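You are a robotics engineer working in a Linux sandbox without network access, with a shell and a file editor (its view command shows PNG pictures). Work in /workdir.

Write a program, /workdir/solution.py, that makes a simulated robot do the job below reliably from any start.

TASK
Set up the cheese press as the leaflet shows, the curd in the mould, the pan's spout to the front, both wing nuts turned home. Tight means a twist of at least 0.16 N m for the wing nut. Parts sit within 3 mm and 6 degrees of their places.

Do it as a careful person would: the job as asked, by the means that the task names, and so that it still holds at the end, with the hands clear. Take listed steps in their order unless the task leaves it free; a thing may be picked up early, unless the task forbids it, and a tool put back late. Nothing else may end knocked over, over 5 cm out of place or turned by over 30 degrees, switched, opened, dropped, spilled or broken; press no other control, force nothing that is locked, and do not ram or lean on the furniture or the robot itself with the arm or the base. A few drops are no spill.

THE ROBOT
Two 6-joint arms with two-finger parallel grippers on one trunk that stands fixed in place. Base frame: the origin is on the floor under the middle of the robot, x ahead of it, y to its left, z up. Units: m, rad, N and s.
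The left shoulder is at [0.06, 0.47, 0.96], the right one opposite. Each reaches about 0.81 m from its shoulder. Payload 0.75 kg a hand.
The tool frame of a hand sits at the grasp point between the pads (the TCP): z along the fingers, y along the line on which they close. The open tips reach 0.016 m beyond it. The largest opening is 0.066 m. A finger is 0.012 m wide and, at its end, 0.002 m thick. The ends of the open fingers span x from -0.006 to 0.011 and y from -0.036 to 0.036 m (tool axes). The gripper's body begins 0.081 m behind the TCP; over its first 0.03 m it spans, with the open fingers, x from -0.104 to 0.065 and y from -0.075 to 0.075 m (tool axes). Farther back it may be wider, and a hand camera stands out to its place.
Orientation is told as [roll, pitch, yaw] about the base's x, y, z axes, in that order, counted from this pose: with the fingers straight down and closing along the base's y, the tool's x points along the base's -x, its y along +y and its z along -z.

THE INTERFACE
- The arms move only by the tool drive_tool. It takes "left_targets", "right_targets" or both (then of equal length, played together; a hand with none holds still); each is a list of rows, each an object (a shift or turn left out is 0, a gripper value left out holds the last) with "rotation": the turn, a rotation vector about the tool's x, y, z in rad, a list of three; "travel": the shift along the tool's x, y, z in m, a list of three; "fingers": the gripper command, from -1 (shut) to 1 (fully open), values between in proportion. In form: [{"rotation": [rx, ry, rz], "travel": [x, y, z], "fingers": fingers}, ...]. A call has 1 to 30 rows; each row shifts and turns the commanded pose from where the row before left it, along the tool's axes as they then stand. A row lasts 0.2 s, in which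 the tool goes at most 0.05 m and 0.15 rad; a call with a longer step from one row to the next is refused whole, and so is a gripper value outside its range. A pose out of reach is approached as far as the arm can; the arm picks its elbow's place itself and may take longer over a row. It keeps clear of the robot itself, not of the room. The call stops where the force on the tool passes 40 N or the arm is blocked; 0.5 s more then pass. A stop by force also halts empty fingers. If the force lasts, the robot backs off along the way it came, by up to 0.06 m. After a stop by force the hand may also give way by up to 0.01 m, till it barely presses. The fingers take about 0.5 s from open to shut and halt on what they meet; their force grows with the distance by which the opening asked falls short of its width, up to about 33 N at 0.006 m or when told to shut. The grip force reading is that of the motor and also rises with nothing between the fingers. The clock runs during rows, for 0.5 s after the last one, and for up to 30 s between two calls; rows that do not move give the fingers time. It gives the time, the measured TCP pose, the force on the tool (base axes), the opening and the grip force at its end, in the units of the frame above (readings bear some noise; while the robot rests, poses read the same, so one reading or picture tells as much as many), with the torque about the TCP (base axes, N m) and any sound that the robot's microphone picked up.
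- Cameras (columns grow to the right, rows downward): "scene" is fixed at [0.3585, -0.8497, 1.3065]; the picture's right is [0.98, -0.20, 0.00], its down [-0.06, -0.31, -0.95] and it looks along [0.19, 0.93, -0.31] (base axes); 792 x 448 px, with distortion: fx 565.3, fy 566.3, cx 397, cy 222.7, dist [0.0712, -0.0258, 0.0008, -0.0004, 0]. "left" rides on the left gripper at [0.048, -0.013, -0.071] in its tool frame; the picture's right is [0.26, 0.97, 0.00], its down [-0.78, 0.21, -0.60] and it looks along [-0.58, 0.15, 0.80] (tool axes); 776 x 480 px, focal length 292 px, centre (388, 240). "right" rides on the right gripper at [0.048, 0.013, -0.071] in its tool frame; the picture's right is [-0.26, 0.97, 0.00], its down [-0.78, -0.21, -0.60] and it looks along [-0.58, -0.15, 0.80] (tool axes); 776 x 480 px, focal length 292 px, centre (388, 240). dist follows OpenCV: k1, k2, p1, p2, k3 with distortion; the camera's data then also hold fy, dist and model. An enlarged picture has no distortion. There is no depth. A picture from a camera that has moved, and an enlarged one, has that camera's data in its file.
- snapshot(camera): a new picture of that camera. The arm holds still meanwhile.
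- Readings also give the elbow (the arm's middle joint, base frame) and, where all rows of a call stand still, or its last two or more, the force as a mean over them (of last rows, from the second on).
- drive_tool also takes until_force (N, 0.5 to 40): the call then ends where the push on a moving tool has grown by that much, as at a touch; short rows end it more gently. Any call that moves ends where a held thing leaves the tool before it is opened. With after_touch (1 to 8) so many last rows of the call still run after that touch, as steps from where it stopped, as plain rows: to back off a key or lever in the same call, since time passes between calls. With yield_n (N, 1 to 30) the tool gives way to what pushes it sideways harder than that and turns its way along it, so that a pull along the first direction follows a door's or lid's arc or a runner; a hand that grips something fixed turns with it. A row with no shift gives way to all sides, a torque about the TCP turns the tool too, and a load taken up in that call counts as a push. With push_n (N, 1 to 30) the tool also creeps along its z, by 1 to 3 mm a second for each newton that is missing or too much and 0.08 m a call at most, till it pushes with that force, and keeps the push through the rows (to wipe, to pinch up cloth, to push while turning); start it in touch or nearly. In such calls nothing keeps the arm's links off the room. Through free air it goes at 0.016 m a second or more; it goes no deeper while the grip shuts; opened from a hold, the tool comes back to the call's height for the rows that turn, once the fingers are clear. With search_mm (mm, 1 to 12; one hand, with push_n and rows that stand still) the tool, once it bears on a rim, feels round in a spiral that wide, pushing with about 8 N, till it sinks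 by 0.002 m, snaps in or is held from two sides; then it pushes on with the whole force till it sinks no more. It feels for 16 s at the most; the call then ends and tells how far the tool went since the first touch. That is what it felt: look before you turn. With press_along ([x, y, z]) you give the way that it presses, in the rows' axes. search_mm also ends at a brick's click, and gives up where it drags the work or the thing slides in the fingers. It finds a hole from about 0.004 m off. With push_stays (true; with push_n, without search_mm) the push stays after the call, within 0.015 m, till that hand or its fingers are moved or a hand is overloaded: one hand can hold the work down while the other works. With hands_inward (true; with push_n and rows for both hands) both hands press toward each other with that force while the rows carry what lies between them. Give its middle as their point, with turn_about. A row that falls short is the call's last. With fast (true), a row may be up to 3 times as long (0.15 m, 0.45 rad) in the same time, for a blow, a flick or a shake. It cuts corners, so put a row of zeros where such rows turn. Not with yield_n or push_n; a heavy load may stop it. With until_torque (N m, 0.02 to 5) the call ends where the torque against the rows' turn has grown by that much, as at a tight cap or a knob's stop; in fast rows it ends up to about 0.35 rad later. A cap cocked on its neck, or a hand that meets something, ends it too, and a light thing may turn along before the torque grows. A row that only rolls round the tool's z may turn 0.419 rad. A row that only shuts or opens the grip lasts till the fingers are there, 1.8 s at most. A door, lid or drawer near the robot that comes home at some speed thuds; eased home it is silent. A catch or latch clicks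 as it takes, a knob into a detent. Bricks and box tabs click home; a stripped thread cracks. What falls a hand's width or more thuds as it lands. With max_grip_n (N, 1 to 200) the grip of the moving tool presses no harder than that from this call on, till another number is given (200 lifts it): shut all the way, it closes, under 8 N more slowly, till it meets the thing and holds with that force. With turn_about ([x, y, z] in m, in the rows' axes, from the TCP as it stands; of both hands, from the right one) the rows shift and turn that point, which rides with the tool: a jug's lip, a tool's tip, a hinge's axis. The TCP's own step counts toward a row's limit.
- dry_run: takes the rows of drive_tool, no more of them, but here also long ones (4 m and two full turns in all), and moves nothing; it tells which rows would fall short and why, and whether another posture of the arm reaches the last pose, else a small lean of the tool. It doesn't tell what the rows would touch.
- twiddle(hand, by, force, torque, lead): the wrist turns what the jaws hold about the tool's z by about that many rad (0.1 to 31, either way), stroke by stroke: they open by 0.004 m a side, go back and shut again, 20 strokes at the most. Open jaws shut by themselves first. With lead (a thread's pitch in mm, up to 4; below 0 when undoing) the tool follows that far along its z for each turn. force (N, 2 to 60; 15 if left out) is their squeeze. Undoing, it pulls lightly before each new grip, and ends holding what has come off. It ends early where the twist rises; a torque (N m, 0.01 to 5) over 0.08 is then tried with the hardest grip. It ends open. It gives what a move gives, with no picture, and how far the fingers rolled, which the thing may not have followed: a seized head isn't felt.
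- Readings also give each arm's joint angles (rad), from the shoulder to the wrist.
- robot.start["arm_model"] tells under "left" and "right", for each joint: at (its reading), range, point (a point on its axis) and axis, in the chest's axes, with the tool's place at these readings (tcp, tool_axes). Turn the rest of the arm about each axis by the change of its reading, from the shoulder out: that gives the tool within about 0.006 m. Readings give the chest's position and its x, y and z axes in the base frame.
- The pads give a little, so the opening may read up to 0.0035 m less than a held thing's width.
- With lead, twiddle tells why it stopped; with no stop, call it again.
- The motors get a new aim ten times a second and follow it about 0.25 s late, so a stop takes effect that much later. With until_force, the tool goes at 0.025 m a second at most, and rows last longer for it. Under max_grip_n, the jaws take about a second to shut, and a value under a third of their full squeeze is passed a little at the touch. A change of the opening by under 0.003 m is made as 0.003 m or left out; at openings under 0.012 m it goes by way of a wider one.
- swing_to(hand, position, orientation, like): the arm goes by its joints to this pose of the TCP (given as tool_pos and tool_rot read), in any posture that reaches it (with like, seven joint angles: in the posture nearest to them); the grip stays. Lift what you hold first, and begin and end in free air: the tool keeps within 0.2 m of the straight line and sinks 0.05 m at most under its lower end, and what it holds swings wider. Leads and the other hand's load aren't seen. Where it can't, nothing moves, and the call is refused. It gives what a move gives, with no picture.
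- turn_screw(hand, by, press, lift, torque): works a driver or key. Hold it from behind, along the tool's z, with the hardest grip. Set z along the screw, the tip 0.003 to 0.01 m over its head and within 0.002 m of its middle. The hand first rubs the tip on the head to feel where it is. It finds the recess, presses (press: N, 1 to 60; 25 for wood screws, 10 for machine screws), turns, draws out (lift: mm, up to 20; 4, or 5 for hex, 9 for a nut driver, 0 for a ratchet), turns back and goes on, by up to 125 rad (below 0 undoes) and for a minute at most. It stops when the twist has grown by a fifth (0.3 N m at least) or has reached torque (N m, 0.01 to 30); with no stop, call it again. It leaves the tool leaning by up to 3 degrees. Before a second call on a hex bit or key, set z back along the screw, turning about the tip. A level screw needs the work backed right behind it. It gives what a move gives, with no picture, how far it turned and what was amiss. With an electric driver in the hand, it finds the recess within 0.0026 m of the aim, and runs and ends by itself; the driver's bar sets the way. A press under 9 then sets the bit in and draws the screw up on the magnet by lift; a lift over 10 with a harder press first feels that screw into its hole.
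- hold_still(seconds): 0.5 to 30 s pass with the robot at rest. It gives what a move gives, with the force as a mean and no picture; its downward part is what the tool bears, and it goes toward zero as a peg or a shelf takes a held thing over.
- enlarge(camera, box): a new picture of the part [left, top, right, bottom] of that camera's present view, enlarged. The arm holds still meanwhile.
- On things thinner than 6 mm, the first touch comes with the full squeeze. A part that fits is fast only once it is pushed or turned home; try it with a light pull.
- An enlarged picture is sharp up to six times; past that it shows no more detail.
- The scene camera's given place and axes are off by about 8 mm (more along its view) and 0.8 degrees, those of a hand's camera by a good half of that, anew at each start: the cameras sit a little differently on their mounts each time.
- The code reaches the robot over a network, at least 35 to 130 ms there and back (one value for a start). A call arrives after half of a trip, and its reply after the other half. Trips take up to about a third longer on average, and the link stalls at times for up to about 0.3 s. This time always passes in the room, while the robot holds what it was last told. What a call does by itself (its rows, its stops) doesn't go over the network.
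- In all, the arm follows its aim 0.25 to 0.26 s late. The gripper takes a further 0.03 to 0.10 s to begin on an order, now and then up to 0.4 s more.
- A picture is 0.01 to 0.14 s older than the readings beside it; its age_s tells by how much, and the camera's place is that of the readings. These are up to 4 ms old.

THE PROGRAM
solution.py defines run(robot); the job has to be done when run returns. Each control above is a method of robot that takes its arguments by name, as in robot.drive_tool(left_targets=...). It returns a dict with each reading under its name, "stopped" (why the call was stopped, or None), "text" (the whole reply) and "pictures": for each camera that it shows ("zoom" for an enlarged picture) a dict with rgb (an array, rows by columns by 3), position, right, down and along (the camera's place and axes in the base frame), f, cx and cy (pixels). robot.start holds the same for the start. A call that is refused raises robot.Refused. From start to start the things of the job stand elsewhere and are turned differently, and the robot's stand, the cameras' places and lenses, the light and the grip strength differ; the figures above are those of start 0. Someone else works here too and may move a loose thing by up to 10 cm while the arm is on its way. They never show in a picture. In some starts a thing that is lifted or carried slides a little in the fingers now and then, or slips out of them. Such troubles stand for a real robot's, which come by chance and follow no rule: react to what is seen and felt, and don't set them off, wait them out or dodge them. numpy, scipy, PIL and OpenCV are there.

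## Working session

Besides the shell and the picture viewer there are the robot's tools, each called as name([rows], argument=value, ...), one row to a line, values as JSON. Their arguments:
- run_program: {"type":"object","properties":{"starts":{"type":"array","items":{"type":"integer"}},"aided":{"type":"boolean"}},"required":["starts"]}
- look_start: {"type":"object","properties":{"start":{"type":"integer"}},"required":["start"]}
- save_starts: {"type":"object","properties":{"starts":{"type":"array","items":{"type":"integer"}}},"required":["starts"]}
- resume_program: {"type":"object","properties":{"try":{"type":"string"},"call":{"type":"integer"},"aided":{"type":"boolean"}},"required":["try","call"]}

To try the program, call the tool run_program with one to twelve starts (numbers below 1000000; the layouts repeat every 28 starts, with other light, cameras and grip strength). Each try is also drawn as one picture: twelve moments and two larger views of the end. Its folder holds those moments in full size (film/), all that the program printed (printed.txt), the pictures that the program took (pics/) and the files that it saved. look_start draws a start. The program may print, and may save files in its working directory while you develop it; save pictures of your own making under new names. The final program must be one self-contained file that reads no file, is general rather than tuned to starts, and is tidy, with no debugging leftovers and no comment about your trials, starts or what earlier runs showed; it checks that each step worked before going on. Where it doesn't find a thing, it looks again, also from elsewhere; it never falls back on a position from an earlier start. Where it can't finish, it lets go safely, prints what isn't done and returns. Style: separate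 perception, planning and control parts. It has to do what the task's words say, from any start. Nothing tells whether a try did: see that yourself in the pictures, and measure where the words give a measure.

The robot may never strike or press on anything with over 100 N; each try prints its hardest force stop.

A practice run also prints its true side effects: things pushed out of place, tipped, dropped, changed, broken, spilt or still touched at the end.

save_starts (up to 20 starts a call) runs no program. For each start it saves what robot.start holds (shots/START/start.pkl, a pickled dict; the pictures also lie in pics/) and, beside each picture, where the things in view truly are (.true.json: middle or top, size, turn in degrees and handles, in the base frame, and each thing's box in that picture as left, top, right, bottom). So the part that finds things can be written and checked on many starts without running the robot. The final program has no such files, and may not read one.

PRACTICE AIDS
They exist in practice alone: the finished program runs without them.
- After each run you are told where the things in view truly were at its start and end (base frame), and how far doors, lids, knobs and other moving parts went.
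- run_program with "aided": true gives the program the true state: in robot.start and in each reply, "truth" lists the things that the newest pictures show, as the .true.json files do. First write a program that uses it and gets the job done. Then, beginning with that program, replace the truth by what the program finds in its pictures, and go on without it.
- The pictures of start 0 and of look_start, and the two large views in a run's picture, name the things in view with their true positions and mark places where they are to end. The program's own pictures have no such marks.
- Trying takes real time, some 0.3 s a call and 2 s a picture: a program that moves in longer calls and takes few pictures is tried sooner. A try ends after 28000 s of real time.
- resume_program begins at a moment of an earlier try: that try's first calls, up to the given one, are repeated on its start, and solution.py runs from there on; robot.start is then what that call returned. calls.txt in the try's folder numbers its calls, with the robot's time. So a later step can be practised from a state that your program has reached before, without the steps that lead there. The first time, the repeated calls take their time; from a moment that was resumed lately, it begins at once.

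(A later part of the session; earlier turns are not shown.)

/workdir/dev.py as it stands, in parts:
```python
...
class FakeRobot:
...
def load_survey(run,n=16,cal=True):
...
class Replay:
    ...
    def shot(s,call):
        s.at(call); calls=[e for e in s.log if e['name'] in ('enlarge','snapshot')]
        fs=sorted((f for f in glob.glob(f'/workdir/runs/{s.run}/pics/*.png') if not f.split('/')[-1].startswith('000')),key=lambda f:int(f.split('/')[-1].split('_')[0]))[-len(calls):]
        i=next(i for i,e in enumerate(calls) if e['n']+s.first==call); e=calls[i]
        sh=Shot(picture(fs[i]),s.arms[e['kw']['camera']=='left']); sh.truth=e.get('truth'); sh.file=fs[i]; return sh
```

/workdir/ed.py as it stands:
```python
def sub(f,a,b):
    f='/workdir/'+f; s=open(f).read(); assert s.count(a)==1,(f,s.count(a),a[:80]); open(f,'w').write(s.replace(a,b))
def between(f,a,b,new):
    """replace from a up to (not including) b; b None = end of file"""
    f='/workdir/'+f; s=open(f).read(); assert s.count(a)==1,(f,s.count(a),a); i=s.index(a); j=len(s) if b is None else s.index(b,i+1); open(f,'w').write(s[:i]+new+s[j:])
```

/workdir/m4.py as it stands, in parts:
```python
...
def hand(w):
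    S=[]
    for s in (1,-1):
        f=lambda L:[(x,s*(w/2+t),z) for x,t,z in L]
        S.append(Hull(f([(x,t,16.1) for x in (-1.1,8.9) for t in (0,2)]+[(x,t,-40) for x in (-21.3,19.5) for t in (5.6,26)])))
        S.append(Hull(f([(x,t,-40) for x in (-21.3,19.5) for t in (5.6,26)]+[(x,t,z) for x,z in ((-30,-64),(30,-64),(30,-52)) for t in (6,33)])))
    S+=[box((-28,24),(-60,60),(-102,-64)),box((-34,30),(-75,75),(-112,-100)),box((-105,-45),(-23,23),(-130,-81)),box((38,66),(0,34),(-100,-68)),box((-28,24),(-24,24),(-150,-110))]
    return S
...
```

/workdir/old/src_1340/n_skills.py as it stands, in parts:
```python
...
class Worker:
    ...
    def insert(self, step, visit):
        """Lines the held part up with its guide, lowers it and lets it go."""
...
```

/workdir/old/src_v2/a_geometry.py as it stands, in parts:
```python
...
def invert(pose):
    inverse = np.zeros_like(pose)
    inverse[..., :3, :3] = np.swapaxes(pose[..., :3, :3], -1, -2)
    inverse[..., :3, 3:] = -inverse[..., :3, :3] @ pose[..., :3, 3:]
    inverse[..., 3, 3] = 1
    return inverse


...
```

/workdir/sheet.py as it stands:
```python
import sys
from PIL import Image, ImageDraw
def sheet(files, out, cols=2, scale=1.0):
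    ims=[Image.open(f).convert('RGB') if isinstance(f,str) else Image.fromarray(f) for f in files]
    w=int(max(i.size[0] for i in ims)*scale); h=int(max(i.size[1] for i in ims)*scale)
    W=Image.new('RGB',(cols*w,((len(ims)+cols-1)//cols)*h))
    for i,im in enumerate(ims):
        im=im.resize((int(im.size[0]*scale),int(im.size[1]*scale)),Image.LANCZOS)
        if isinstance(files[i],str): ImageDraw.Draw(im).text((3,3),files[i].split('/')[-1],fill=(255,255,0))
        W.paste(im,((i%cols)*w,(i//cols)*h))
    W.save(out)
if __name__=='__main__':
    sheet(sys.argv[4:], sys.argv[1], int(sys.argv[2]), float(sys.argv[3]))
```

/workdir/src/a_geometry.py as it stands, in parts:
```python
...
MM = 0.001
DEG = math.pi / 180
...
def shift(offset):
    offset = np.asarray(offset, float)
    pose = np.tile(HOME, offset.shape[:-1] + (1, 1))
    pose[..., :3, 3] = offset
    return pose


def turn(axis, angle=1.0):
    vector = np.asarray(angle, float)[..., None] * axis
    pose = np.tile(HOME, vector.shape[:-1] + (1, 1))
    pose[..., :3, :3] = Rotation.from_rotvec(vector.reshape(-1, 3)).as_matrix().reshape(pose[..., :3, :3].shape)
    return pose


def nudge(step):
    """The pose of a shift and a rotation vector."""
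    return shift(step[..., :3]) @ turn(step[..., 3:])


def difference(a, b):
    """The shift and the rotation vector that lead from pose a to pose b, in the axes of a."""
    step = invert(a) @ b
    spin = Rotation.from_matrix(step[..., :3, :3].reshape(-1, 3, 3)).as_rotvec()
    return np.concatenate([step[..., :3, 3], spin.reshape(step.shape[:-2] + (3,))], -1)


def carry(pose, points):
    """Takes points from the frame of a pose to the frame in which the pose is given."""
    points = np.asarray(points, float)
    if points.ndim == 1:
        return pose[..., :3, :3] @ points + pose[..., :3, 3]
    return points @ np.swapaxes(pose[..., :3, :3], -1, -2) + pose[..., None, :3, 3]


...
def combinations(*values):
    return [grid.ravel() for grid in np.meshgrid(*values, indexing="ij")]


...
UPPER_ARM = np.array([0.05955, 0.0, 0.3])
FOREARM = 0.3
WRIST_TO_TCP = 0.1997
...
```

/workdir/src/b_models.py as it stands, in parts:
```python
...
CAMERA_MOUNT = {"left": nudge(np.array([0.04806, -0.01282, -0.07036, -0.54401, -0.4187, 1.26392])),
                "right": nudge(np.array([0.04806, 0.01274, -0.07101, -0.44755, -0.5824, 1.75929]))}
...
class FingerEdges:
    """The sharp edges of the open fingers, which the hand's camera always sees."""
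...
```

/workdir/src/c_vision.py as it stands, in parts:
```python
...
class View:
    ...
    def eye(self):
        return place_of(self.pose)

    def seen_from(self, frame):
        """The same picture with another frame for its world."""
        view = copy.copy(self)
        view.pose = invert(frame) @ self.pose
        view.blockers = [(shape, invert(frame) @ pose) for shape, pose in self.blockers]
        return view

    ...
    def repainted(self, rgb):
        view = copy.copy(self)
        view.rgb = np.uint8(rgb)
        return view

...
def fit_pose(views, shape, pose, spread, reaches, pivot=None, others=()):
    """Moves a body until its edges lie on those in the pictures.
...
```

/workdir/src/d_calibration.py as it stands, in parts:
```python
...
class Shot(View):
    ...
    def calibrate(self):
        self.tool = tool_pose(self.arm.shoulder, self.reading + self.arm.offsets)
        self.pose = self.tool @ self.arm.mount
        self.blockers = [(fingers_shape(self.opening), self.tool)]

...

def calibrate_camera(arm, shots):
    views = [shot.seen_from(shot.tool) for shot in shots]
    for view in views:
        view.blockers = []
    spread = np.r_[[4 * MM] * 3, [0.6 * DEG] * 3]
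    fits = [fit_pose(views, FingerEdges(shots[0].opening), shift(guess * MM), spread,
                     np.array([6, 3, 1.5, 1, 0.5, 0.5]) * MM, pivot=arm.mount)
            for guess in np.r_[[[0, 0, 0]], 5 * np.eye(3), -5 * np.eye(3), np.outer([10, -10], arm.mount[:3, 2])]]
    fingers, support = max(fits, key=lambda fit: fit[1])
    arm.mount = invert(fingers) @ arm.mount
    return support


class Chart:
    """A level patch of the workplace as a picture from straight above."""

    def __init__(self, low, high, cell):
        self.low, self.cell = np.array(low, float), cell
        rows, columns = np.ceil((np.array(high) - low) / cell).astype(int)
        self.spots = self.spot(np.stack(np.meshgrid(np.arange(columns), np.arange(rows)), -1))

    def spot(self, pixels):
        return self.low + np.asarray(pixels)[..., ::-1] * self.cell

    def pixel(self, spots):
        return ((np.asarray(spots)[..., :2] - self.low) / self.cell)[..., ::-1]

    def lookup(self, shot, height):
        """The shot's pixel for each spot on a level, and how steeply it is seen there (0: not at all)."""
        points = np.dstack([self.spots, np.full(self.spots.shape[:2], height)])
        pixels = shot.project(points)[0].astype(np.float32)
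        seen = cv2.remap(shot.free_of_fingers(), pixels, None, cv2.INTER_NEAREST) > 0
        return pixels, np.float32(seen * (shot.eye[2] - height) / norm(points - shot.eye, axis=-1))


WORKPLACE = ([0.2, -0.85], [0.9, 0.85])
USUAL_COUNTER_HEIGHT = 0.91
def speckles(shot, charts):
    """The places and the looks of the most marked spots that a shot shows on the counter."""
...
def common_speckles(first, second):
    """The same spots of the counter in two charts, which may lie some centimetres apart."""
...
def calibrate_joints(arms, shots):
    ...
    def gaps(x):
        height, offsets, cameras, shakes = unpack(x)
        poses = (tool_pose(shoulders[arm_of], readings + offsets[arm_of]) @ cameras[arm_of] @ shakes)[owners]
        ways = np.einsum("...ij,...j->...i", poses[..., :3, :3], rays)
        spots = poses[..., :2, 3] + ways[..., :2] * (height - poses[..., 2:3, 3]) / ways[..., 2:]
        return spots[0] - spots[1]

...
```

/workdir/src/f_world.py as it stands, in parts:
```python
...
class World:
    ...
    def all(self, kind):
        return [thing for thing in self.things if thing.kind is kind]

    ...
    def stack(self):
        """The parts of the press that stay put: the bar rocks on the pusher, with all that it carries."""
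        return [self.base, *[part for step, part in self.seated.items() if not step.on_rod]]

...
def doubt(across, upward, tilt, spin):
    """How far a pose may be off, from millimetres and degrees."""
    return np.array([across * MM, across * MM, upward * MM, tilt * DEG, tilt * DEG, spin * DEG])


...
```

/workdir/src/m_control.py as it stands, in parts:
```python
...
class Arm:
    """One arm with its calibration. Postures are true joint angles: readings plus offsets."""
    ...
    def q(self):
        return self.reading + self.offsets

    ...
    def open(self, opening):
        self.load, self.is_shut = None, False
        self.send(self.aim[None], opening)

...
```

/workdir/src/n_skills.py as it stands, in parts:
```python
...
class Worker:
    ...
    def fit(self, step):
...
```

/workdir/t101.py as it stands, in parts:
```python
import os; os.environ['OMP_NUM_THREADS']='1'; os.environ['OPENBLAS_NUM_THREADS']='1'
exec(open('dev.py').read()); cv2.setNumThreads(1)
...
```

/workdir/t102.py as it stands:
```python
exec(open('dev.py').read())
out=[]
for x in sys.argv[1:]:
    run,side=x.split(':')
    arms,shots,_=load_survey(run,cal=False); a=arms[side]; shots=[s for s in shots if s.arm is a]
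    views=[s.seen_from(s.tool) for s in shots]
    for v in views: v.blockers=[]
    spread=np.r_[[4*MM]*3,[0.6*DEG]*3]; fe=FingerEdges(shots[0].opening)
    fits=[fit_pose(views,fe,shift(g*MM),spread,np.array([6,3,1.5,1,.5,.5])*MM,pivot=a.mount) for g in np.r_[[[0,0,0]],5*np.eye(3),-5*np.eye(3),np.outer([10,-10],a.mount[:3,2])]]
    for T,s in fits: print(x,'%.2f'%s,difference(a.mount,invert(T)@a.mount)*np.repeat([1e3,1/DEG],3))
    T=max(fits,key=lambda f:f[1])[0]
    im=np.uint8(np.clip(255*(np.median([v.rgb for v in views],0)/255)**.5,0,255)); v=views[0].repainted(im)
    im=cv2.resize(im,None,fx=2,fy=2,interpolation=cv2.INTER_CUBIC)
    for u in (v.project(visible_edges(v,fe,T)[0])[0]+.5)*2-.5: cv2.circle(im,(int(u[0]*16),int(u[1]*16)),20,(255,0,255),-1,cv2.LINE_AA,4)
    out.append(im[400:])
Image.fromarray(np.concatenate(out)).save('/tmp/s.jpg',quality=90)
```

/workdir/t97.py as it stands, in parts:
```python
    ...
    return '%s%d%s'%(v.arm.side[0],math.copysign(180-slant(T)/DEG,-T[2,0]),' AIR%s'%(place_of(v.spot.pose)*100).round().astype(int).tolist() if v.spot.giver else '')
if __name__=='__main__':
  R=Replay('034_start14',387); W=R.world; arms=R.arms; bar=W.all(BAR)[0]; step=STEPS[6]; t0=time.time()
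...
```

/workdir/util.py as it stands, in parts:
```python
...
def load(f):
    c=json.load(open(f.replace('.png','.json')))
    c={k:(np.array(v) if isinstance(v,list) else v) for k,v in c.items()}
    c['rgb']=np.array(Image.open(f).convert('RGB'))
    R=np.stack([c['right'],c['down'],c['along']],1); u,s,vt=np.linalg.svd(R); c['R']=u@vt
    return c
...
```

View /tmp/s.jpg

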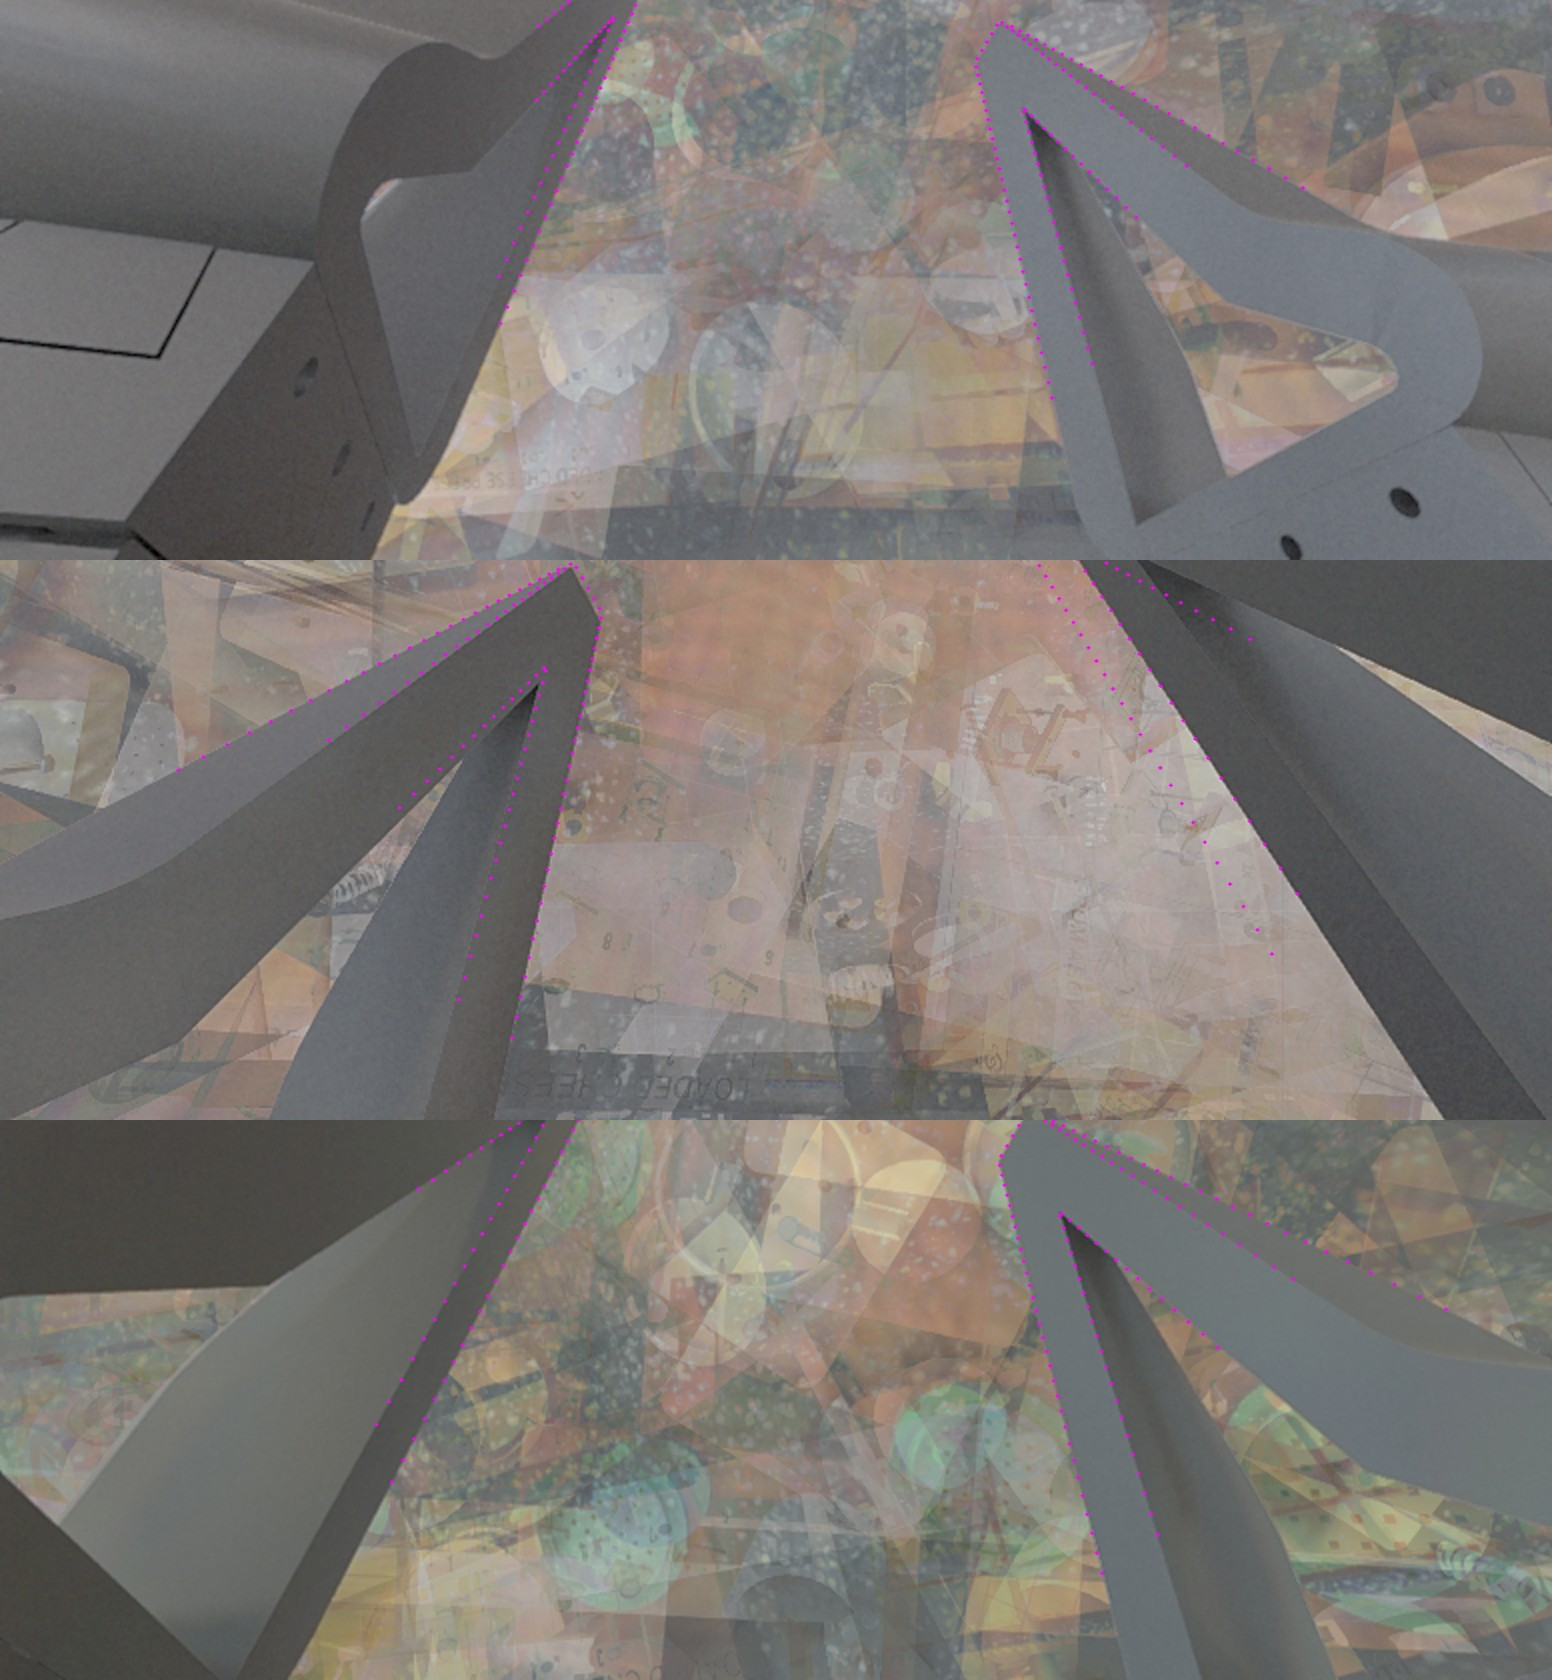

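```bash
cd /workdir; cat > p2.py <<'E'
from ed import *
between('src/d_calibration.py','def calibrate_camera(','class Chart:','''def calibrate_camera(arm, shots):
    """Finds where a camera sits on its hand. The likeliest guesses are tried first, on one picture made of all."""
    views = [shot.seen_from(shot.tool) for shot in shots]
    for view in views:
        view.blockers = []
    blend, edges = views[0].repainted(np.median([view.rgb for view in views], 0)), FingerEdges(shots[0].opening)
    spread, reaches = doubt(5, 8, 0.6, 0.6), np.array([6, 3, 1.5, 1, 0.5, 0.5]) * MM
    guesses = np.stack(combinations(np.arange(-2, 3) * 5, np.arange(-2, 3) * 5, np.arange(-2, 3) * 9), 1) * MM
    fits = [fit_pose([blend], edges, arm.mount @ shift(guess) @ invert(arm.mount), spread, reaches, arm.mount @ shift(guess))
            for guess in guesses]
    fingers = max(fits, key=lambda fit: fit[1])[0]
    fingers, support = fit_pose(views, edges, fingers, spread, reaches[2:], arm.mount)
    arm.mount = invert(fingers) @ arm.mount
    return support


''')
E
python3 p2.py; grep -n "def link_poses" -B22 -A50 src/a_geometry.py | cut -c1-170; cat > t103.py <<'E'
import os; os.environ['OMP_NUM_THREADS']='1'; os.environ['OPENBLAS_NUM_THREADS']='1'
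exec(open('dev.py').read()); cv2.setNumThreads(1)
for run in sys.argv[1:]:
    t0=time.time()
    arms,shots,_=load_survey(run,cal=False); arms=list(arms.values())
    sup=[calibrate_camera(a,[s for s in shots if s.arm is a]) for a in arms]; t1=time.time()
    for s in shots: s.calibrate()
    (near, right), (far, left) = WORKPLACE
    charts = [Chart([near, a], [far, b], 1.2 * MM) for a, b in itertools.pairwise(np.linspace(right, left, 6))]
    features = [speckles(shot, charts) for shot in shots]
    owners, rays = [], []
    for i, j in itertools.combinations(range(len(shots)), 2):
        common = common_speckles(features[i], features[j])
        if common is not None:
            owners += [(i, j)] * len(common[0])
            rays.append([carry(invert(shots[k].pose), np.insert(spots, 2, USUAL_COUNTER_HEIGHT, axis=1)) for k, spots in zip((i, j), common)])
    pickle.dump(dict(owners=np.array(owners).T,rays=np.concatenate(rays,1),mounts=np.array([a.mount for a in arms]),shoulders=np.array([a.shoulder for a in arms]),readings=np.array([s.reading for s in shots]),f=[s.focal for s in shots]),open(f'/tmp/m_{run}.pkl','wb'))
    print(run,np.round(sup,2),'%.1fs'%(t1-t0),*[difference(CAMERA_MOUNT[a.side],a.mount)*np.repeat([1e3,1/DEG],3) for a in arms],shots[0].focal,shots[8].focal,flush=True)
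E
(python3 t103.py 035_start{42,37,52,44,47} 034_start{12,13,14} > /tmp/a.txt 2>&1 &) ; python3 t103.py 035_start{28,30,33,35,41} 034_start{16,18,19}; sleep 3; cat /tmp/a.txt
```

```text
103-def leaning(azimuth, lean, spin=0.0):
104-    """A hand whose fingers point down, lean toward an azimuth and are spun about their length."""
105-    return turn(Z, azimuth) @ turn(Y, math.pi - np.asarray(lean)) @ turn(Z, spin)
106-
107-
108-def combinations(*values):
109-    return [grid.ravel() for grid in np.meshgrid(*values, indexing="ij")]
110-
111-
112-def circle(count):
113-    return np.arange(count) * 2 * math.pi / count
114-
115-
116-# ---- Kinematics: waist, shoulder, elbow, forearm roll, wrist bend, wrist roll ----------
117-
118-UPPER_ARM = np.array([0.05955, 0.0, 0.3])
119-FOREARM = 0.3
120-WRIST_TO_TCP = 0.1997
121-JOINT_RANGE = np.array([[-3.054, -1.815, 0.035, -3.054, -1.832, -3.054],
122-                        [3.054, 1.221, 3.106, 3.054, 2.199, 3.054]])
123-
124-
125:def link_poses(shoulder, q):
126-    """The poses of the upper arm, the forearm, the wrist and the tool."""
127-    upper = shift(shoulder) @ turn(Z, q[..., 0]) @ turn(Y, q[..., 1])
128-    fore = upper @ shift(UPPER_ARM) @ turn(Y, q[..., 2])
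129-    wrist = fore @ shift(FOREARM * Z) @ turn(Z, q[..., 3]) @ turn(Y, q[..., 4])
130-    return upper, fore, wrist, wrist @ turn(Z, q[..., 5]) @ shift(WRIST_TO_TCP * Z)
131-
132-
133-def tool_pose(shoulder, q):
134-    return link_poses(shoulder, q)[3]
135-
136-
137-def joint_angles(shoulder, tool):
138-    """The posture with the elbow up that gives a tool pose; NaN where it is out of reach."""
139-    wrist = place_of(tool) - WRIST_TO_TCP * tool[..., :3, 2] - shoulder
140-    upper, crook = norm(UPPER_ARM), math.atan2(UPPER_ARM[0], UPPER_ARM[2])
141-    cosine = ((wrist ** 2).sum(-1) - upper ** 2 - FOREARM ** 2) / (2 * upper * FOREARM)
142-    bend = np.arccos(np.clip(cosine, -1, 1))
143-    waist = np.arctan2(wrist[..., 1], wrist[..., 0])
144-    lift = (np.arctan2(norm(wrist[..., :2], axis=-1), wrist[..., 2]) - crook
145-            - np.arctan2(FOREARM * np.sin(bend), upper + FOREARM * np.cos(bend)))
146-    rest = invert(turn(Z, waist) @ turn(Y, lift + bend + crook)) @ tool
147-    q = np.stack([waist, lift, bend + crook, np.arctan2(rest[..., 1, 2], rest[..., 0, 2]),
148-                  slant(rest), np.arctan2(rest[..., 2, 1], -rest[..., 2, 0])], -1)
149-    return np.where((abs(cosine) < 1)[..., None], q, np.nan)
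150-
151-
152-# ---- Solids: each tells its edges, what it hides and how far points are from it --------
153-
154-def along_lines(starts, ends, step):
155-    """Points along line segments, and the direction at each."""
156-    counts = np.maximum(1, np.round(norm(ends - starts, axis=1) / step)).astype(int)
157-    line = np.repeat(np.arange(len(starts)), counts)
158-    share = (np.arange(len(line)) - np.repeat(np.cumsum(counts) - counts, counts) + 0.5) / counts[line]
159-    return starts[line] + share[:, None] * (ends - starts)[line], unit(ends - starts)[line]
160-
161-
162-def along_ring(radius, centre, step):
163-    angle = circle(max(12, round(2 * math.pi * radius / step)))
164-    outward = np.stack([np.cos(angle), np.sin(angle), 0 * angle], 1)
165-    return centre + radius * outward, np.cross(Z, outward)
166-
167-
168-def joined(pieces):
169-    return tuple(np.concatenate(column) for column in zip(*pieces))
170-
171-
172-class Lathe:
173-    """A solid turned about an upright axis; the profile lists (r, z) anticlockwise."""
174-    CELL = 0.25 * MM
175-
035_start28 [0.77 0.71] 7.0s [-3.94 -0.85 16.5   0.48 -0.59 -0.05] [-0.39  3.72 -9.22 -0.41  0.1  -0.27] 292.2 292.2
035_start30 [0.77 0.72] 6.9s [-2.32 -4.11  4.79  0.1   0.34 -0.25] [ 2.66  1.8   2.02  0.05 -0.17 -0.43] 292.2 292.2
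035_start33 [0.8  0.71] 7.1s [-4.8   3.21  2.83  0.09  0.16 -0.14] [ 0.97  4.35 -1.5  -0.3  -0.35  0.01] 292.2 292.2
035_start35 [0.74 0.65] 7.2s [ 2.49  3.66  0.35 -0.47 -0.82 -0.25] [ 1.97  0.64  0.74 -0.25 -0.04 -0.27] 292.2 292.2
035_start41 [0.67 0.73] 7.1s [ 1.4   0.8   3.6  -0.06  0.32 -0.17] [-1.9  -0.36  2.47  0.41 -0.01 -0.42] 292.2 292.2
034_start16 [0.79 0.63] 7.3s [ 1.6  -5.3  -0.57 -0.01 -0.29  0.06] [-0.07 -2.9  -2.2  -0.24  0.08 -0.46] 292.2 292.2
034_start18 [0.7  0.74] 7.0s [-2.79 -3.17 -4.73  0.6   0.53  0.14] [3.49 0.31 4.52 0.07 0.19 0.06] 292.2 292.2
034_start19 [0.78 0.7 ] 6.9s [ 1.49  3.61  3.58 -0.43 -0.38  0.07] [-0.63 -0.85 -2.21 -0.37  0.38  0.5 ] 292.2 292.2
035_start42 [0.79 0.65] 7.5s [-0.87  2.06  4.34 -0.22  0.28 -0.1 ] [ -9.15  -0.91 -11.37  -0.23   0.57  -0.16] 292.2 292.2
035_start37 [0.7  0.71] 7.0s [ 5.63 -2.21  8.81  0.1   0.05 -0.17] [-4.95  2.21  5.4  -0.26 -0.62 -0.06] 292.2 292.2
035_start52 [0.66 0.76] 7.4s [-2.3   4.71 -2.56 -0.41 -0.1   0.44] [ 0.05 -1.48 -1.56 -0.09  0.28 -0.31] 292.2 292.2
035_start44 [0.77 0.63] 7.1s [-1.19 -5.85  2.59  0.16 -0.12 -0.2 ] [-0.45  3.39 -6.39  0.23  0.35 -0.25] 292.2 292.2
035_start47 [0.76 0.64] 7.0s [-3.14 -1.42 -9.55 -0.11  0.08 -0.04] [-5.86  0.82  0.81 -0.41 -0.01  0.  ] 292.2 292.2
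034_start12 [0.75 0.76] 7.1s [ 1.4   4.64 -0.06  0.14 -0.02  0.33] [-2.92  0.85  3.41  0.43 -0.66 -0.05] 292.2 292.2
034_start13 [0.67 0.72] 7.2s [-3.72 -7.68  4.41  0.02 -0.11 -0.04] [-3.62  0.18  1.08 -0.29  0.2   0.28] 292.2 292.2
034_start14 [0.69 0.59] 6.9s [ 4.37 -1.16  2.44 -0.46 -0.04  0.16] [2.33 3.76 4.89 0.35 0.14 0.06] 292.2 292.2
```

```bash
cd /workdir; cat > t104.py <<'E'
import os; os.environ['OMP_NUM_THREADS']='1'; os.environ['OPENBLAS_NUM_THREADS']='1'
exec(open('dev.py').read())
A0=Arm(FakeRobot(0),'right')
BL=dict(off=np.r_[0.02,0.02,0.02,0.06,0.03,0.06],mt=np.r_[[.15e-3]*3],mr=np.r_[[1.5e-3]*3],f=np.r_[1e-9],sag=np.full(6,1e-9),gain=np.full(6,1e-9),sh=np.full(6,1e-9),ln=np.full(4,1e-9),tilt=np.full(5,1e-9),k1=np.r_[1e-9],sin=np.full(12,1e-9))
def fk(sh,q,p):
    upper=shift(sh)@nudge(p['sh'])@turn(Z,q[...,0])@turn(X,p['tilt'][0])@turn(Y,q[...,1])
    fore=upper@shift(UPPER_ARM+[p['ln'][0],0,p['ln'][1]])@turn(X,p['tilt'][1])@turn(Z,p['tilt'][2])@turn(Y,q[...,2])
    wrist=fore@shift((FOREARM+p['ln'][2])*Z)@turn(X,p['tilt'][3])@turn(Z,q[...,3])@turn(Y,q[...,4])
    return wrist@turn(X,p['tilt'][4])@turn(Z,q[...,5])@shift((WRIST_TO_TCP+p['ln'][3])*Z)
def solve(d,jit=(.1e-3,.5e-3),**kw):
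    B={**BL,**{k:np.broadcast_to(v,BL[k].shape) for k,v in kw.items()}}; B={k:v for k,v in B.items()}
    per=np.concatenate(list(B.values())); spread=np.r_[.03,per,per,np.tile(np.repeat(jit,3),16)]; act=np.flatnonzero(spread>1e-8); n=len(per)
    sag=A0.sag(d['readings']); own=d['owners']
    def un(x):
        y=np.zeros(len(spread)); y[act]=x; y*=spread
        ps=[dict(zip(B,np.split(y[1+k*n:1+(k+1)*n],np.cumsum([len(v) for v in B.values()])[:-1]))) for k in (0,1)]
        return .91+y[0],ps,y[1+2*n:].reshape(16,6)
    def gaps(x):
        h,ps,j=un(x); P=[];F=[];K=[]
        for k,p in enumerate(ps):
            r=d['readings'][8*k:8*k+8]; q=r+p['off']+p['sag']*sag[8*k:8*k+8]+p['gain']*r+p['sin'][:6]*np.sin(r)+p['sin'][6:]*np.cos(r)
            P.append(fk(d['shoulders'][k],q,p)@d['mounts'][k]@nudge(np.r_[p['mt'],p['mr']])); F+=[p['f'][0]]*8; K+=[p['k1'][0]]*8
        poses=(np.concatenate(P)@nudge(j))[own]; rays=d['rays']/d['rays'][...,2:]; rays[...,:2]*=(1+np.array(F)[own]+np.array(K)[own]*(rays[...,:2]**2).sum(-1))[...,None]
        ways=np.einsum('...ij,...j->...i',poses[...,:3,:3],rays); s=poses[...,:2,3]+ways[...,:2]*(h-poses[...,2:3,3])/ways[...,2:]
        return s[0]-s[1]
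    x=np.zeros(len(act))
    for tol in np.array([40,10,4,2,1,.6,.6])*MM:
        g=gaps(x); w=np.repeat(1/(1+(g**2).sum(1)/tol**2)/tol,2)
        J=np.stack([(gaps(x+s)-g).ravel()*1e3 for s in 1e-3*np.eye(len(x))],1)*w[:,None]
        x-=np.linalg.solve(J.T@J+np.eye(len(x)),J.T@(g.ravel()*w)+x)
    g=gaps(x); h,ps,j=un(x)
    return np.median(norm(g,axis=1))*1e3,(x[-96:]**2).sum(),h,ps
if __name__=='__main__':
  for run in sys.argv[1:]:
    d=pickle.load(open(f'/tmp/m_{run}.pkl','rb')); print(run)
    for name,kw in dict(base={},mt=dict(mt=3e-3,mr=5e-3),f=dict(f=.02,k1=.01),sag=dict(sag=1.),gain=dict(gain=.02),sh=dict(sh=[3e-3]*3+[.01]*3),ln=dict(ln=3e-3),tilt=dict(tilt=.02)).items():
        m,c,h,ps=solve(d,**kw); print('  %-5s mis %.2f jit %5.0f h %.4f'%(name,m,c,h),*[np.concatenate([p[k] for k in kw])*(1e3 if name!='sag' else 1) for p in ps if kw],flush=True)
E
(python3 t104.py 035_start{42,28} > /tmp/a.txt 2>&1 &) ; python3 t104.py 035_start{37,52}; sleep 2; cat /tmp/a.txt
```

```text
035_start37
  base  mis 0.60 jit   265 h 0.9163
  mt    mis 0.56 jit   256 h 0.9170 [ 1.29  0.72  0.14  2.16 -3.51 -2.69] [ 0.31  0.4  -1.2  -0.43 -1.49 -0.98]
  f     mis 0.57 jit   248 h 0.9169 [-0.41  4.62] [3.45 1.55]
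  sag   mis 0.54 jit   228 h 0.9164 [ 0.    0.14 -1.69  0.09  1.96  1.15] [ 0.    0.32  0.98  0.15 -2.13 -1.63]
  gain  mis 0.55 jit   185 h 0.9175 [5.04 7.02 2.86 4.15 2.98 0.07] [-0.47 -1.82 -4.41 -2.07  1.02  1.43]
  sh    mis 0.30 jit   179 h 0.9154 [ 0.51 -1.64 -0.22  7.93  9.3  -2.81] [-0.51  1.64  0.16  6.45 -4.69 -2.48]
  ln    mis 0.56 jit   272 h 0.9155 [ 1.14  1.49 -1.27  1.13] [ 0.01 -2.97 -2.13 -2.03]
  tilt  mis 0.50 jit   203 h 0.9168 [ 5.98  0.15 -5.29 -2.26 -0.89] [ 1.08 -4.45  2.7  -6.86 -0.01]
035_start52
  base  mis 0.34 jit   145 h 0.9154
  mt    mis 0.34 jit   136 h 0.9150 [-0.28  0.55 -0.02  0.89 -0.09  0.03] [-0.67 -0.07  0.76 -0.17  1.03  1.08]
  f     mis 0.33 jit   141 h 0.9150 [ 1.13 -0.54] [-2.39 -0.56]
  sag   mis 0.33 jit   121 h 0.9155 [ 0.    0.21 -0.58 -0.08  0.2  -0.35] [ 0.   -0.02 -1.58 -0.06  1.05  0.89]
  gain  mis 0.33 jit   128 h 0.9157 [ 0.89 -0.11 -3.13 -0.7  -1.45  0.69] [ 0.61 -0.49 -0.78  1.1   0.92 -0.05]
  sh    mis 0.28 jit    51 h 0.9141 [-1.12 -1.48  0.62 -3.27 -2.99  5.89] [ 1.12  1.48 -0.66 -4.72  4.68  5.85]
  ln    mis 0.33 jit   141 h 0.9145 [-0.38 -1.62 -2.14 -1.36] [-0.16  0.12 -0.15  0.78]
  tilt  mis 0.34 jit    80 h 0.9153 [-6.68 -1.63 -1.44 -2.55 -3.96] [0.28 1.19 1.12 3.36 2.91]
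035_start42
  base  mis 0.41 jit   183 h 0.9150
  mt    mis 0.39 jit    95 h 0.9158 [ 0.55 -0.63  0.82 -1.03 -1.07 -1.23] [ 0.12  0.15 -3.4   0.43 -0.35 -0.75]
  f     mis 0.39 jit   117 h 0.9153 [-3.49 -1.54] [5.77 0.78]
  sag   mis 0.41 jit   145 h 0.9146 [ 0.   -0.05 -0.04  0.18  0.78 -0.32] [ 0.    0.12 -0.2   0.37  0.49  0.82]
  gain  mis 0.41 jit   130 h 0.9150 [-1.02 -0.32  0.67 -0.29  0.9  -0.41] [ 1.   -0.68 -2.8  -3.74 -2.78  0.69]
  sh    mis 0.33 jit   105 h 0.9139 [ 0.76 -0.78 -1.23  0.44  9.37 -2.97] [-0.76  0.78  1.2   0.56 -1.57 -4.96]
  ln    mis 0.40 jit   111 h 0.9152 [0.43 0.48 0.47 1.57] [ 0.37 -0.91 -0.8  -2.54]
  tilt  mis 0.40 jit   141 h 0.9148 [ 0.98  0.08  1.32 -2.2   1.27] [4.46 1.7  1.68 1.41 5.  ]
035_start28
  base  mis 0.31 jit    68 h 0.9147
  mt    mis 0.31 jit    63 h 0.9145 [ 0.4  -0.09  0.49  0.72 -0.63 -0.16] [-0.23  0.26  0.27  0.24  0.16 -0.31]
  f     mis 0.30 jit    58 h 0.9142 [-2.67  1.14] [-1.08  0.02]
  sag   mis 0.30 jit    61 h 0.9147 [ 0.    0.01 -0.82  0.24  0.94  1.01] [ 0.   -0.11 -0.52 -0.03  0.12 -0.5 ]
  gain  mis 0.30 jit    57 h 0.9148 [ 0.96  1.64  1.2  -0.39  1.16 -0.14] [ 0.56 -3.25 -2.47 -0.51 -1.22  0.2 ]
  sh    mis 0.28 jit    18 h 0.9143 [-0.22 -0.01 -0.39  0.75  5.08  0.9 ] [ 0.22  0.01  0.35  1.27 -0.4   1.39]
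  ln    mis 0.31 jit    56 h 0.9147 [0.04 0.74 0.27 0.76] [-0.4  -0.86  0.09 -0.52]
  tilt  mis 0.30 jit    55 h 0.9149 [ 1.76 -0.36 -0.3  -1.52 -1.05] [ 0.8  -0.69  0.45 -0.66 -0.55]
```

```bash
cd /workdir; cat > t105.py <<'E'
exec(open('t104.py').read().split("if __name__")[0])
np.set_printoptions(precision=1,suppress=True,linewidth=200)
S=[3e-3]*3+[.01]*3
for run in sys.argv[1:]:
    d=pickle.load(open(f'/tmp/m_{run}.pkl','rb')); 
    m0,c0,*_=solve(d); m,c,h,ps=solve(d,sh=S); print(run,'%.2f %3.0f -> %.2f %3.0f h %.4f'%(m0,c0,m,c,h),*[p['sh']*1e3 for p in ps],end=' | ')
    for name,kw in dict(mt=dict(mt=3e-3,mr=5e-3),f=dict(f=.02,k1=.01),sag=dict(sag=1.),gain=dict(gain=.02),ln=dict(ln=3e-3),tilt=dict(tilt=.02)).items():
        m,c,h,ps=solve(d,sh=S,**kw); print('%s %.2f %3.0f'%(name,m,c),end=' ')
    print(flush=True)
E
(python3 t105.py 035_start{42,37,52,44,47} 034_start{12,13,14} > /tmp/a.txt 2>&1 &) ; python3 t105.py 035_start{28,30,33,35,41} 034_start{16,18,19}; sleep 3; cat /tmp/a.txt; python3 - <<'E'
import pickle,numpy as np
for r in ('035_start37','035_start52','035_start42','034_start12'):
    lg=pickle.load(open(f'/workdir/runs/{r}/log.pkl','rb')); e=lg[3]; print(r,e['chest position'],e['chest axes'])
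E
```

```text
035_start28 0.31  68 -> 0.28  18 h 0.9143 [-0.2 -0.  -0.4  0.8  5.1  0.9] [ 0.2  0.   0.4  1.3 -0.4  1.4] | mt 0.28  16 f 0.28  16 sag 0.28   9 gain 0.28  11 ln 0.28  14 tilt 0.28  16 
035_start30 0.27  43 -> 0.25  21 h 0.9151 [-0.4 -0.7 -0.   0.2  3.1  2. ] [ 0.4  0.7 -0.   1.   3.5  2.5] | mt 0.25  19 f 0.25  20 sag 0.25  17 gain 0.25  12 ln 0.25  17 tilt 0.26  16 
035_start33 0.29  52 -> 0.28  17 h 0.9145 [-0.4 -0.8 -0.5 -1.8  0.8  3.2] [ 0.4  0.8  0.5 -1.5 -3.3  1.2] | mt 0.28  13 f 0.28  13 sag 0.27  12 gain 0.27  11 ln 0.28  14 tilt 0.28   9 
035_start35 0.34 134 -> 0.27  76 h 0.9147 [ 0.6  1.4  0.2 -0.6 -1.3 -1.1] [-0.6 -1.4 -0.2  3.9 -4.5 -4.8] | mt 0.27  64 f 0.27  64 sag 0.26  51 gain 0.26  37 ln 0.27  64 tilt 0.26  36 
035_start41 0.37  44 -> 0.35  19 h 0.9144 [ 0.1  0.1 -0.9 -0.2  1.6  0.6] [-0.1 -0.1  0.8  1.7 -2.6 -1.7] | mt 0.35  16 f 0.35  17 sag 0.35  13 gain 0.35  11 ln 0.35  15 tilt 0.35  12 
034_start16 0.32  75 -> 0.27  24 h 0.9157 [ 0.6 -0.6 -0.4  2.7  3.  -2.6] [-0.6  0.6  0.4  2.7  5.  -3.7] | mt 0.27  24 f 0.27  24 sag 0.27  21 gain 0.27  18 ln 0.27  21 tilt 0.27  17 
034_start18 0.35  75 -> 0.32  15 h 0.9156 [-0.  -2.1 -0.1  2.6 -1.  -1.9] [ 0.   2.1  0.1 -2.4 -3.3  2. ] | mt 0.32   8 f 0.32  11 sag 0.32   7 gain 0.32   8 ln 0.32  10 tilt 0.32  12 
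034_start19 0.31  84 -> 0.28  22 h 0.9142 [-0.2 -1.6 -0.   0.6 -5.6  0.5] [ 0.2  1.6 -0.  -1.3 -2.   1.8] | mt 0.28  16 f 0.28  16 sag 0.28  14 gain 0.28  13 ln 0.28  15 tilt 0.28  19 
035_start42 0.41 183 -> 0.33 105 h 0.9139 [ 0.8 -0.8 -1.2  0.4  9.4 -3. ] [-0.8  0.8  1.2  0.6 -1.6 -5. ] | mt 0.32  35 f 0.34  47 sag 0.33  51 gain 0.33  56 ln 0.32  51 tilt 0.33  75 
035_start37 0.60 265 -> 0.30 179 h 0.9154 [ 0.5 -1.6 -0.2  7.9  9.3 -2.8] [-0.5  1.6  0.2  6.4 -4.7 -2.5] | mt 0.30 175 f 0.30 169 sag 0.29 140 gain 0.29 130 ln 0.30 171 tilt 0.28  62 
035_start52 0.34 145 -> 0.28  51 h 0.9141 [-1.1 -1.5  0.6 -3.3 -3.   5.9] [ 1.1  1.5 -0.7 -4.7  4.7  5.9] | mt 0.28  48 f 0.27  48 sag 0.27  47 gain 0.28  43 ln 0.27  47 tilt 0.27  25 
035_start44 0.34  61 -> 0.30  21 h 0.9159 [ 0.6 -0.7 -0.3  2.8  1.8 -2.8] [-0.6  0.7  0.3  2.7  3.9 -3.8] | mt 0.30  19 f 0.30  20 sag 0.30  12 gain 0.30  12 ln 0.30  17 tilt 0.30  17 
035_start47 0.32  80 -> 0.30  17 h 0.9140 [-0.3 -2.1 -0.4  2.3 -5.8  0.9] [ 0.3  2.1  0.3 -0.2 -1.7  2.1] | mt 0.30  15 f 0.30  15 sag 0.30  15 gain 0.30  14 ln 0.30  15 tilt 0.30  13 
034_start12 0.38 141 -> 0.27  18 h 0.9147 [ 0.2 -0.5 -0.1 -0.  -0.3 -1.5] [-0.2  0.5  0.  -0.9  9.6 -0.2] | mt 0.27  17 f 0.27  17 sag 0.27  14 gain 0.27  15 ln 0.27  18 tilt 0.27  11 
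034_start13 0.37  77 -> 0.33  18 h 0.9153 [ 0.1  0.4 -0.5 -1.8 -0.4  0.6] [-0.1 -0.4  0.5  0.2 -5.8 -1.4] | mt 0.33  17 f 0.33  18 sag 0.33  16 gain 0.33  15 ln 0.33  15 tilt 0.33  13 
034_start14 0.46 109 -> 0.38  36 h 0.9150 [ 0.7 -1.  -0.4  2.6  8.7 -2.7] [-0.7  1.   0.4  3.1 -0.5 -4.8] | mt 0.38  34 f 0.38  33 sag 0.38  24 gain 0.38  25 ln 0.38  32 tilt 0.38  17 Traceback (most recent call last):
  File "<stdin>", line 3, in <module>
KeyError: 'chest position'
```

```bash
cd /workdir; cat > t106.py <<'E'
exec(open('t104.py').read().split("if __name__")[0])
np.set_printoptions(precision=1,suppress=True,linewidth=220)
BL['dum']=np.full(1,1e-9); BL['tr']=np.full(3,1e-9)
def fk(sh,q,p):
    upper=shift(sh)@nudge(p['sh'])@turn(Z,q[...,0])@turn(X,p['tilt'][0])@shift(p['tr'][0]*X)@turn(Y,q[...,1])@turn(Z,p['dum'][0])
    fore=upper@shift(UPPER_ARM+[p['ln'][0],p['tr'][1],p['ln'][1]])@turn(X,p['tilt'][1])@turn(Z,p['tilt'][2])@turn(Y,q[...,2])
    wrist=fore@shift((FOREARM+p['ln'][2])*Z+p['tr'][2]*X)@turn(X,p['tilt'][3])@turn(Z,q[...,3])@turn(Y,q[...,4])
    return wrist@turn(X,p['tilt'][4])@turn(Z,q[...,5])@shift((WRIST_TO_TCP+p['ln'][3])*Z)
S=[3e-3]*3+[.01]*3; T=[3e-3]*3+[1e-9]*3
for run in sys.argv[1:]:
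    d=pickle.load(open(f'/tmp/m_{run}.pkl','rb')); print(run)
    for kw in (dict(dum=.05),dict(dum=.05,sh=T),dict(dum=.05,sh=S),dict(dum=.05,sh=S,tilt=.01),dict(dum=.05,sh=S,mt=3e-3),dict(sh=S,off=[.04,.04,.04,.15,.08,.15])):
        m,c,h,ps=solve(d,**kw); print('  %-18s %.2f %3.0f'%(','.join(kw),m,c),*[np.concatenate([p[k] for k in ['off']+[k for k in kw if k!='off']])*1e3 for p in ps],flush=True)
E
(python3 t106.py 035_start{42,52} > /tmp/a.txt 2>&1 &) ; python3 t106.py 035_start{37,35}; sleep 2; cat /tmp/a.txt; sed -i 's/out.append(im\[400:\])/out.append(im[250:750,300:1400]); print([s.opening for s in shots])/; s/^    for T,s in fits: print.*$//' t102.py; python3 t102.py 035_start42:left 034_start14:left
```

```text
035_start37
  dum                0.60 270 [-15.3  -4.3  -8.8  93.8  18.5  16.9  -1.9] [-7.   4.9 -3.6 77.2 69.7 23.4 -2.5]
  dum,sh             0.58 252 [-15.2  -3.3 -10.4  94.3  18.5  17.5  -0.8   0.5  -1.8  -0.7   0.    0.    0. ] [-5.7  8.6 -6.4 77.3 69.8 22.7 -4.8 -0.5  1.8  0.7  0.   0.   0. ]
  dum,sh             0.30 148 [-10.7  -6.   -6.8  91.   18.7  15.1  -0.9   0.4  -1.9  -0.4   8.3   9.   -2.7] [-6.4  7.4 -4.7 75.5 68.3 20.9 -5.  -0.4  1.9  0.3  6.7 -4.6 -1.6]
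  dum,sh,tilt        0.28  62 [-11.8  -5.9  -7.2  91.5  18.6  15.6   1.9   0.6  -2.3  -0.1   7.9   9.5  -2.9  -0.7  -0.1  -2.4  -1.4  -1.1] [-14.1   6.5  -4.1  85.   67.3  23.8   3.   -0.6   2.3   0.    5.7  -3.7  -3.5  -1.3  -5.   -4.3  -6.7  -0.1]
  dum,sh,mt          0.30 145 [-10.7  -6.1  -6.9  91.   18.9  14.8  -0.8   0.4  -1.8  -0.    8.2   9.   -2.7   0.1   0.2   0.5] [-6.4  7.2 -4.4 75.6 68.2 21.7 -4.8 -0.4  1.8 -0.   6.8 -4.4 -1.6 -0.3  0.1 -0.6]
  sh,off             0.30 179 [-13.9  -6.3  -6.9  91.   18.8  15.2   0.2  -1.6  -0.2   7.9   9.3  -0.9] [-12.4   6.7  -3.9  75.6  67.9  20.9  -0.2   1.6   0.2   6.4  -4.7  -0.8]
035_start35
  dum                0.34 129 [-7.5  0.7  1.2  9.4  0.4 26.8  1.9] [-27.6   2.5   1.9  70.2 -16.4  27.2   0.7]
  dum,sh             0.32 141 [-5.3  0.2  2.4  9.4  0.3 26.3  1.1  0.7  1.1  0.6  0.   0.   0. ] [-25.5  -0.1   3.6  70.2 -16.2  27.6   1.   -0.7  -1.1  -0.7   0.    0.    0. ]
  dum,sh             0.27  73 [-5.1 -0.5  3.2  9.5  0.3 26.4  0.8  0.6  1.4  0.2 -0.7 -1.3 -1.3] [-20.    2.9   2.2  68.7 -16.2  26.    1.3  -0.6  -1.4  -0.3   3.9  -4.6  -5. ]
  dum,sh,tilt        0.26  36 [-4.9 -0.4  3.3 10.   0.1 24.4 -1.5  0.5  1.4  0.2 -0.2 -0.9 -1.2 -1.3  0.2  1.5  1.8  0. ] [-17.6   3.    2.2  66.2 -16.1  24.4  -1.2  -0.5  -1.4  -0.2   4.2  -4.8  -4.4   0.9   1.4   2.    3.3   1. ]
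  dum,sh,mt          0.27  60 [-5.1 -1.4  3.9  9.5  0.3 26.3  0.5  0.6  1.5 -0.2 -0.9 -1.2 -1.3  0.   0.4  0.1] [-20.5   3.3   2.1  68.6 -16.   26.6   1.5  -0.6  -1.5   0.2   3.8  -5.3  -5.1  -0.2  -0.1   1.2]
  sh,off             0.27  76 [-6.2 -0.6  3.4  9.5  0.2 26.4  0.2  1.4  0.2 -0.6 -1.3 -0.4] [-23.3   2.7   2.3  68.8 -16.2  25.9  -0.2  -1.4  -0.2   3.9  -4.5  -1.5]
035_start42
  dum                0.42 176 [-17.3   2.7  -6.4  13.   12.4 -39.7   0.7] [-26.4   0.8  -7.1  32.7 -38.2 -48.2   1.4]
  dum,sh             0.41 165 [-15.   -1.2  -4.5  13.2  12.5 -39.4  -0.5   1.   -0.   -1.7   0.    0.    0. ] [-25.7   3.6  -8.1  32.5 -38.4 -48.1   1.7  -1.    0.    1.7   0.    0.    0. ]
  dum,sh             0.33 103 [-12.2  -7.2  -3.6  11.8  11.8 -41.1   0.5   0.8  -0.8  -1.2   0.4   9.4  -3.1] [-20.6   6.1  -9.6  31.9 -38.3 -48.8   1.1  -0.8   0.8   1.2   0.5  -1.7  -5.1]
  dum,sh,tilt        0.33  73 [-14.2  -7.2  -3.4  14.7  11.8 -41.2   0.2   0.7  -0.5  -1.3   0.5   9.2  -3.6  -1.8  -0.5   0.2  -1.3  -0.1] [-17.1   5.7  -9.3  29.8 -38.6 -48.3   9.7  -0.7   0.5   1.3   0.7  -1.4  -4.3   4.7   1.6  -8.3   1.2   5.1]
  dum,sh,mt          0.32  33 [-12.   -7.5  -3.7  11.8  11.9 -41.6   0.9   0.8  -0.7  -0.2   0.5   9.8  -3.    0.1   0.4   0.2] [-19.9   5.4  -9.1  32.2 -39.  -49.    0.8  -0.8   0.7   0.2   0.8  -0.4  -5.    0.   -0.1  -3.4]
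  sh,off             0.33 105 [-15.   -7.2  -3.5  11.8  11.8 -41.1   0.2  -0.8  -1.2   0.5   9.4  -0.9] [-24.4   6.1  -9.7  31.9 -38.3 -48.8  -0.2   0.8   1.2   0.6  -1.6  -1.5]
035_start52
  dum                0.34 138 [ 35.8  -0.    8.  -37.7 -53.    5.   -5.1] [ 29.3  -2.9   3.1 -46.2  36.4  19.6   2.2]
  dum,sh             0.33 139 [ 32.6   2.9   5.9 -37.7 -52.9   5.4  -4.2  -1.4  -0.8   0.4   0.    0.    0. ] [ 26.7  -2.3   2.3 -46.2  36.3  19.3   1.6   1.4   0.8  -0.5   0.    0.    0. ]
  dum,sh             0.28  46 [ 25.1   3.8   4.  -37.2 -53.3   6.3  -2.   -1.1  -1.3   0.5  -2.6  -3.5   6.3] [ 22.4  -4.2   2.9 -44.6  36.7  21.    1.4   1.1   1.3  -0.6  -4.7   4.7   5.6]
  dum,sh,tilt        0.27  25 [ 21.4   3.    5.1 -34.3 -53.7   6.3  -1.6  -1.1  -1.1   0.3  -1.7  -3.6   5.3  -3.9  -0.2  -0.2  -2.2  -2.1] [ 24.6  -4.3   3.2 -47.   36.5  21.    2.    1.1   1.1  -0.3  -4.6   4.6   6.2   2.4   0.5  -0.2   2.2   1.7]
  dum,sh,mt          0.28  44 [ 24.8   2.5   4.6 -37.2 -53.4   6.3  -1.9  -1.1  -1.2   0.3  -3.3  -3.    6.2   0.    0.3  -0.3] [ 22.   -3.9   2.8 -44.6  36.8  22.1   1.4   1.1   1.2  -0.3  -4.7   4.4   5.5  -0.4  -0.1   0.5]
  sh,off             0.28  51 [ 29.3   3.5   3.4 -37.2 -53.3   6.4  -0.3  -1.5   0.6  -3.3  -3.    1.8] [ 29.1  -3.8   2.5 -44.6  36.8  21.    0.3   1.5  -0.7  -4.7   4.7   1.8]
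[0.0659, 0.0659, 0.0659, 0.0659, 0.0659, 0.0659, 0.0659, 0.0659]
[0.0659, 0.0659, 0.0659, 0.0659, 0.0659, 0.0659, 0.0659, 0.0659]
```

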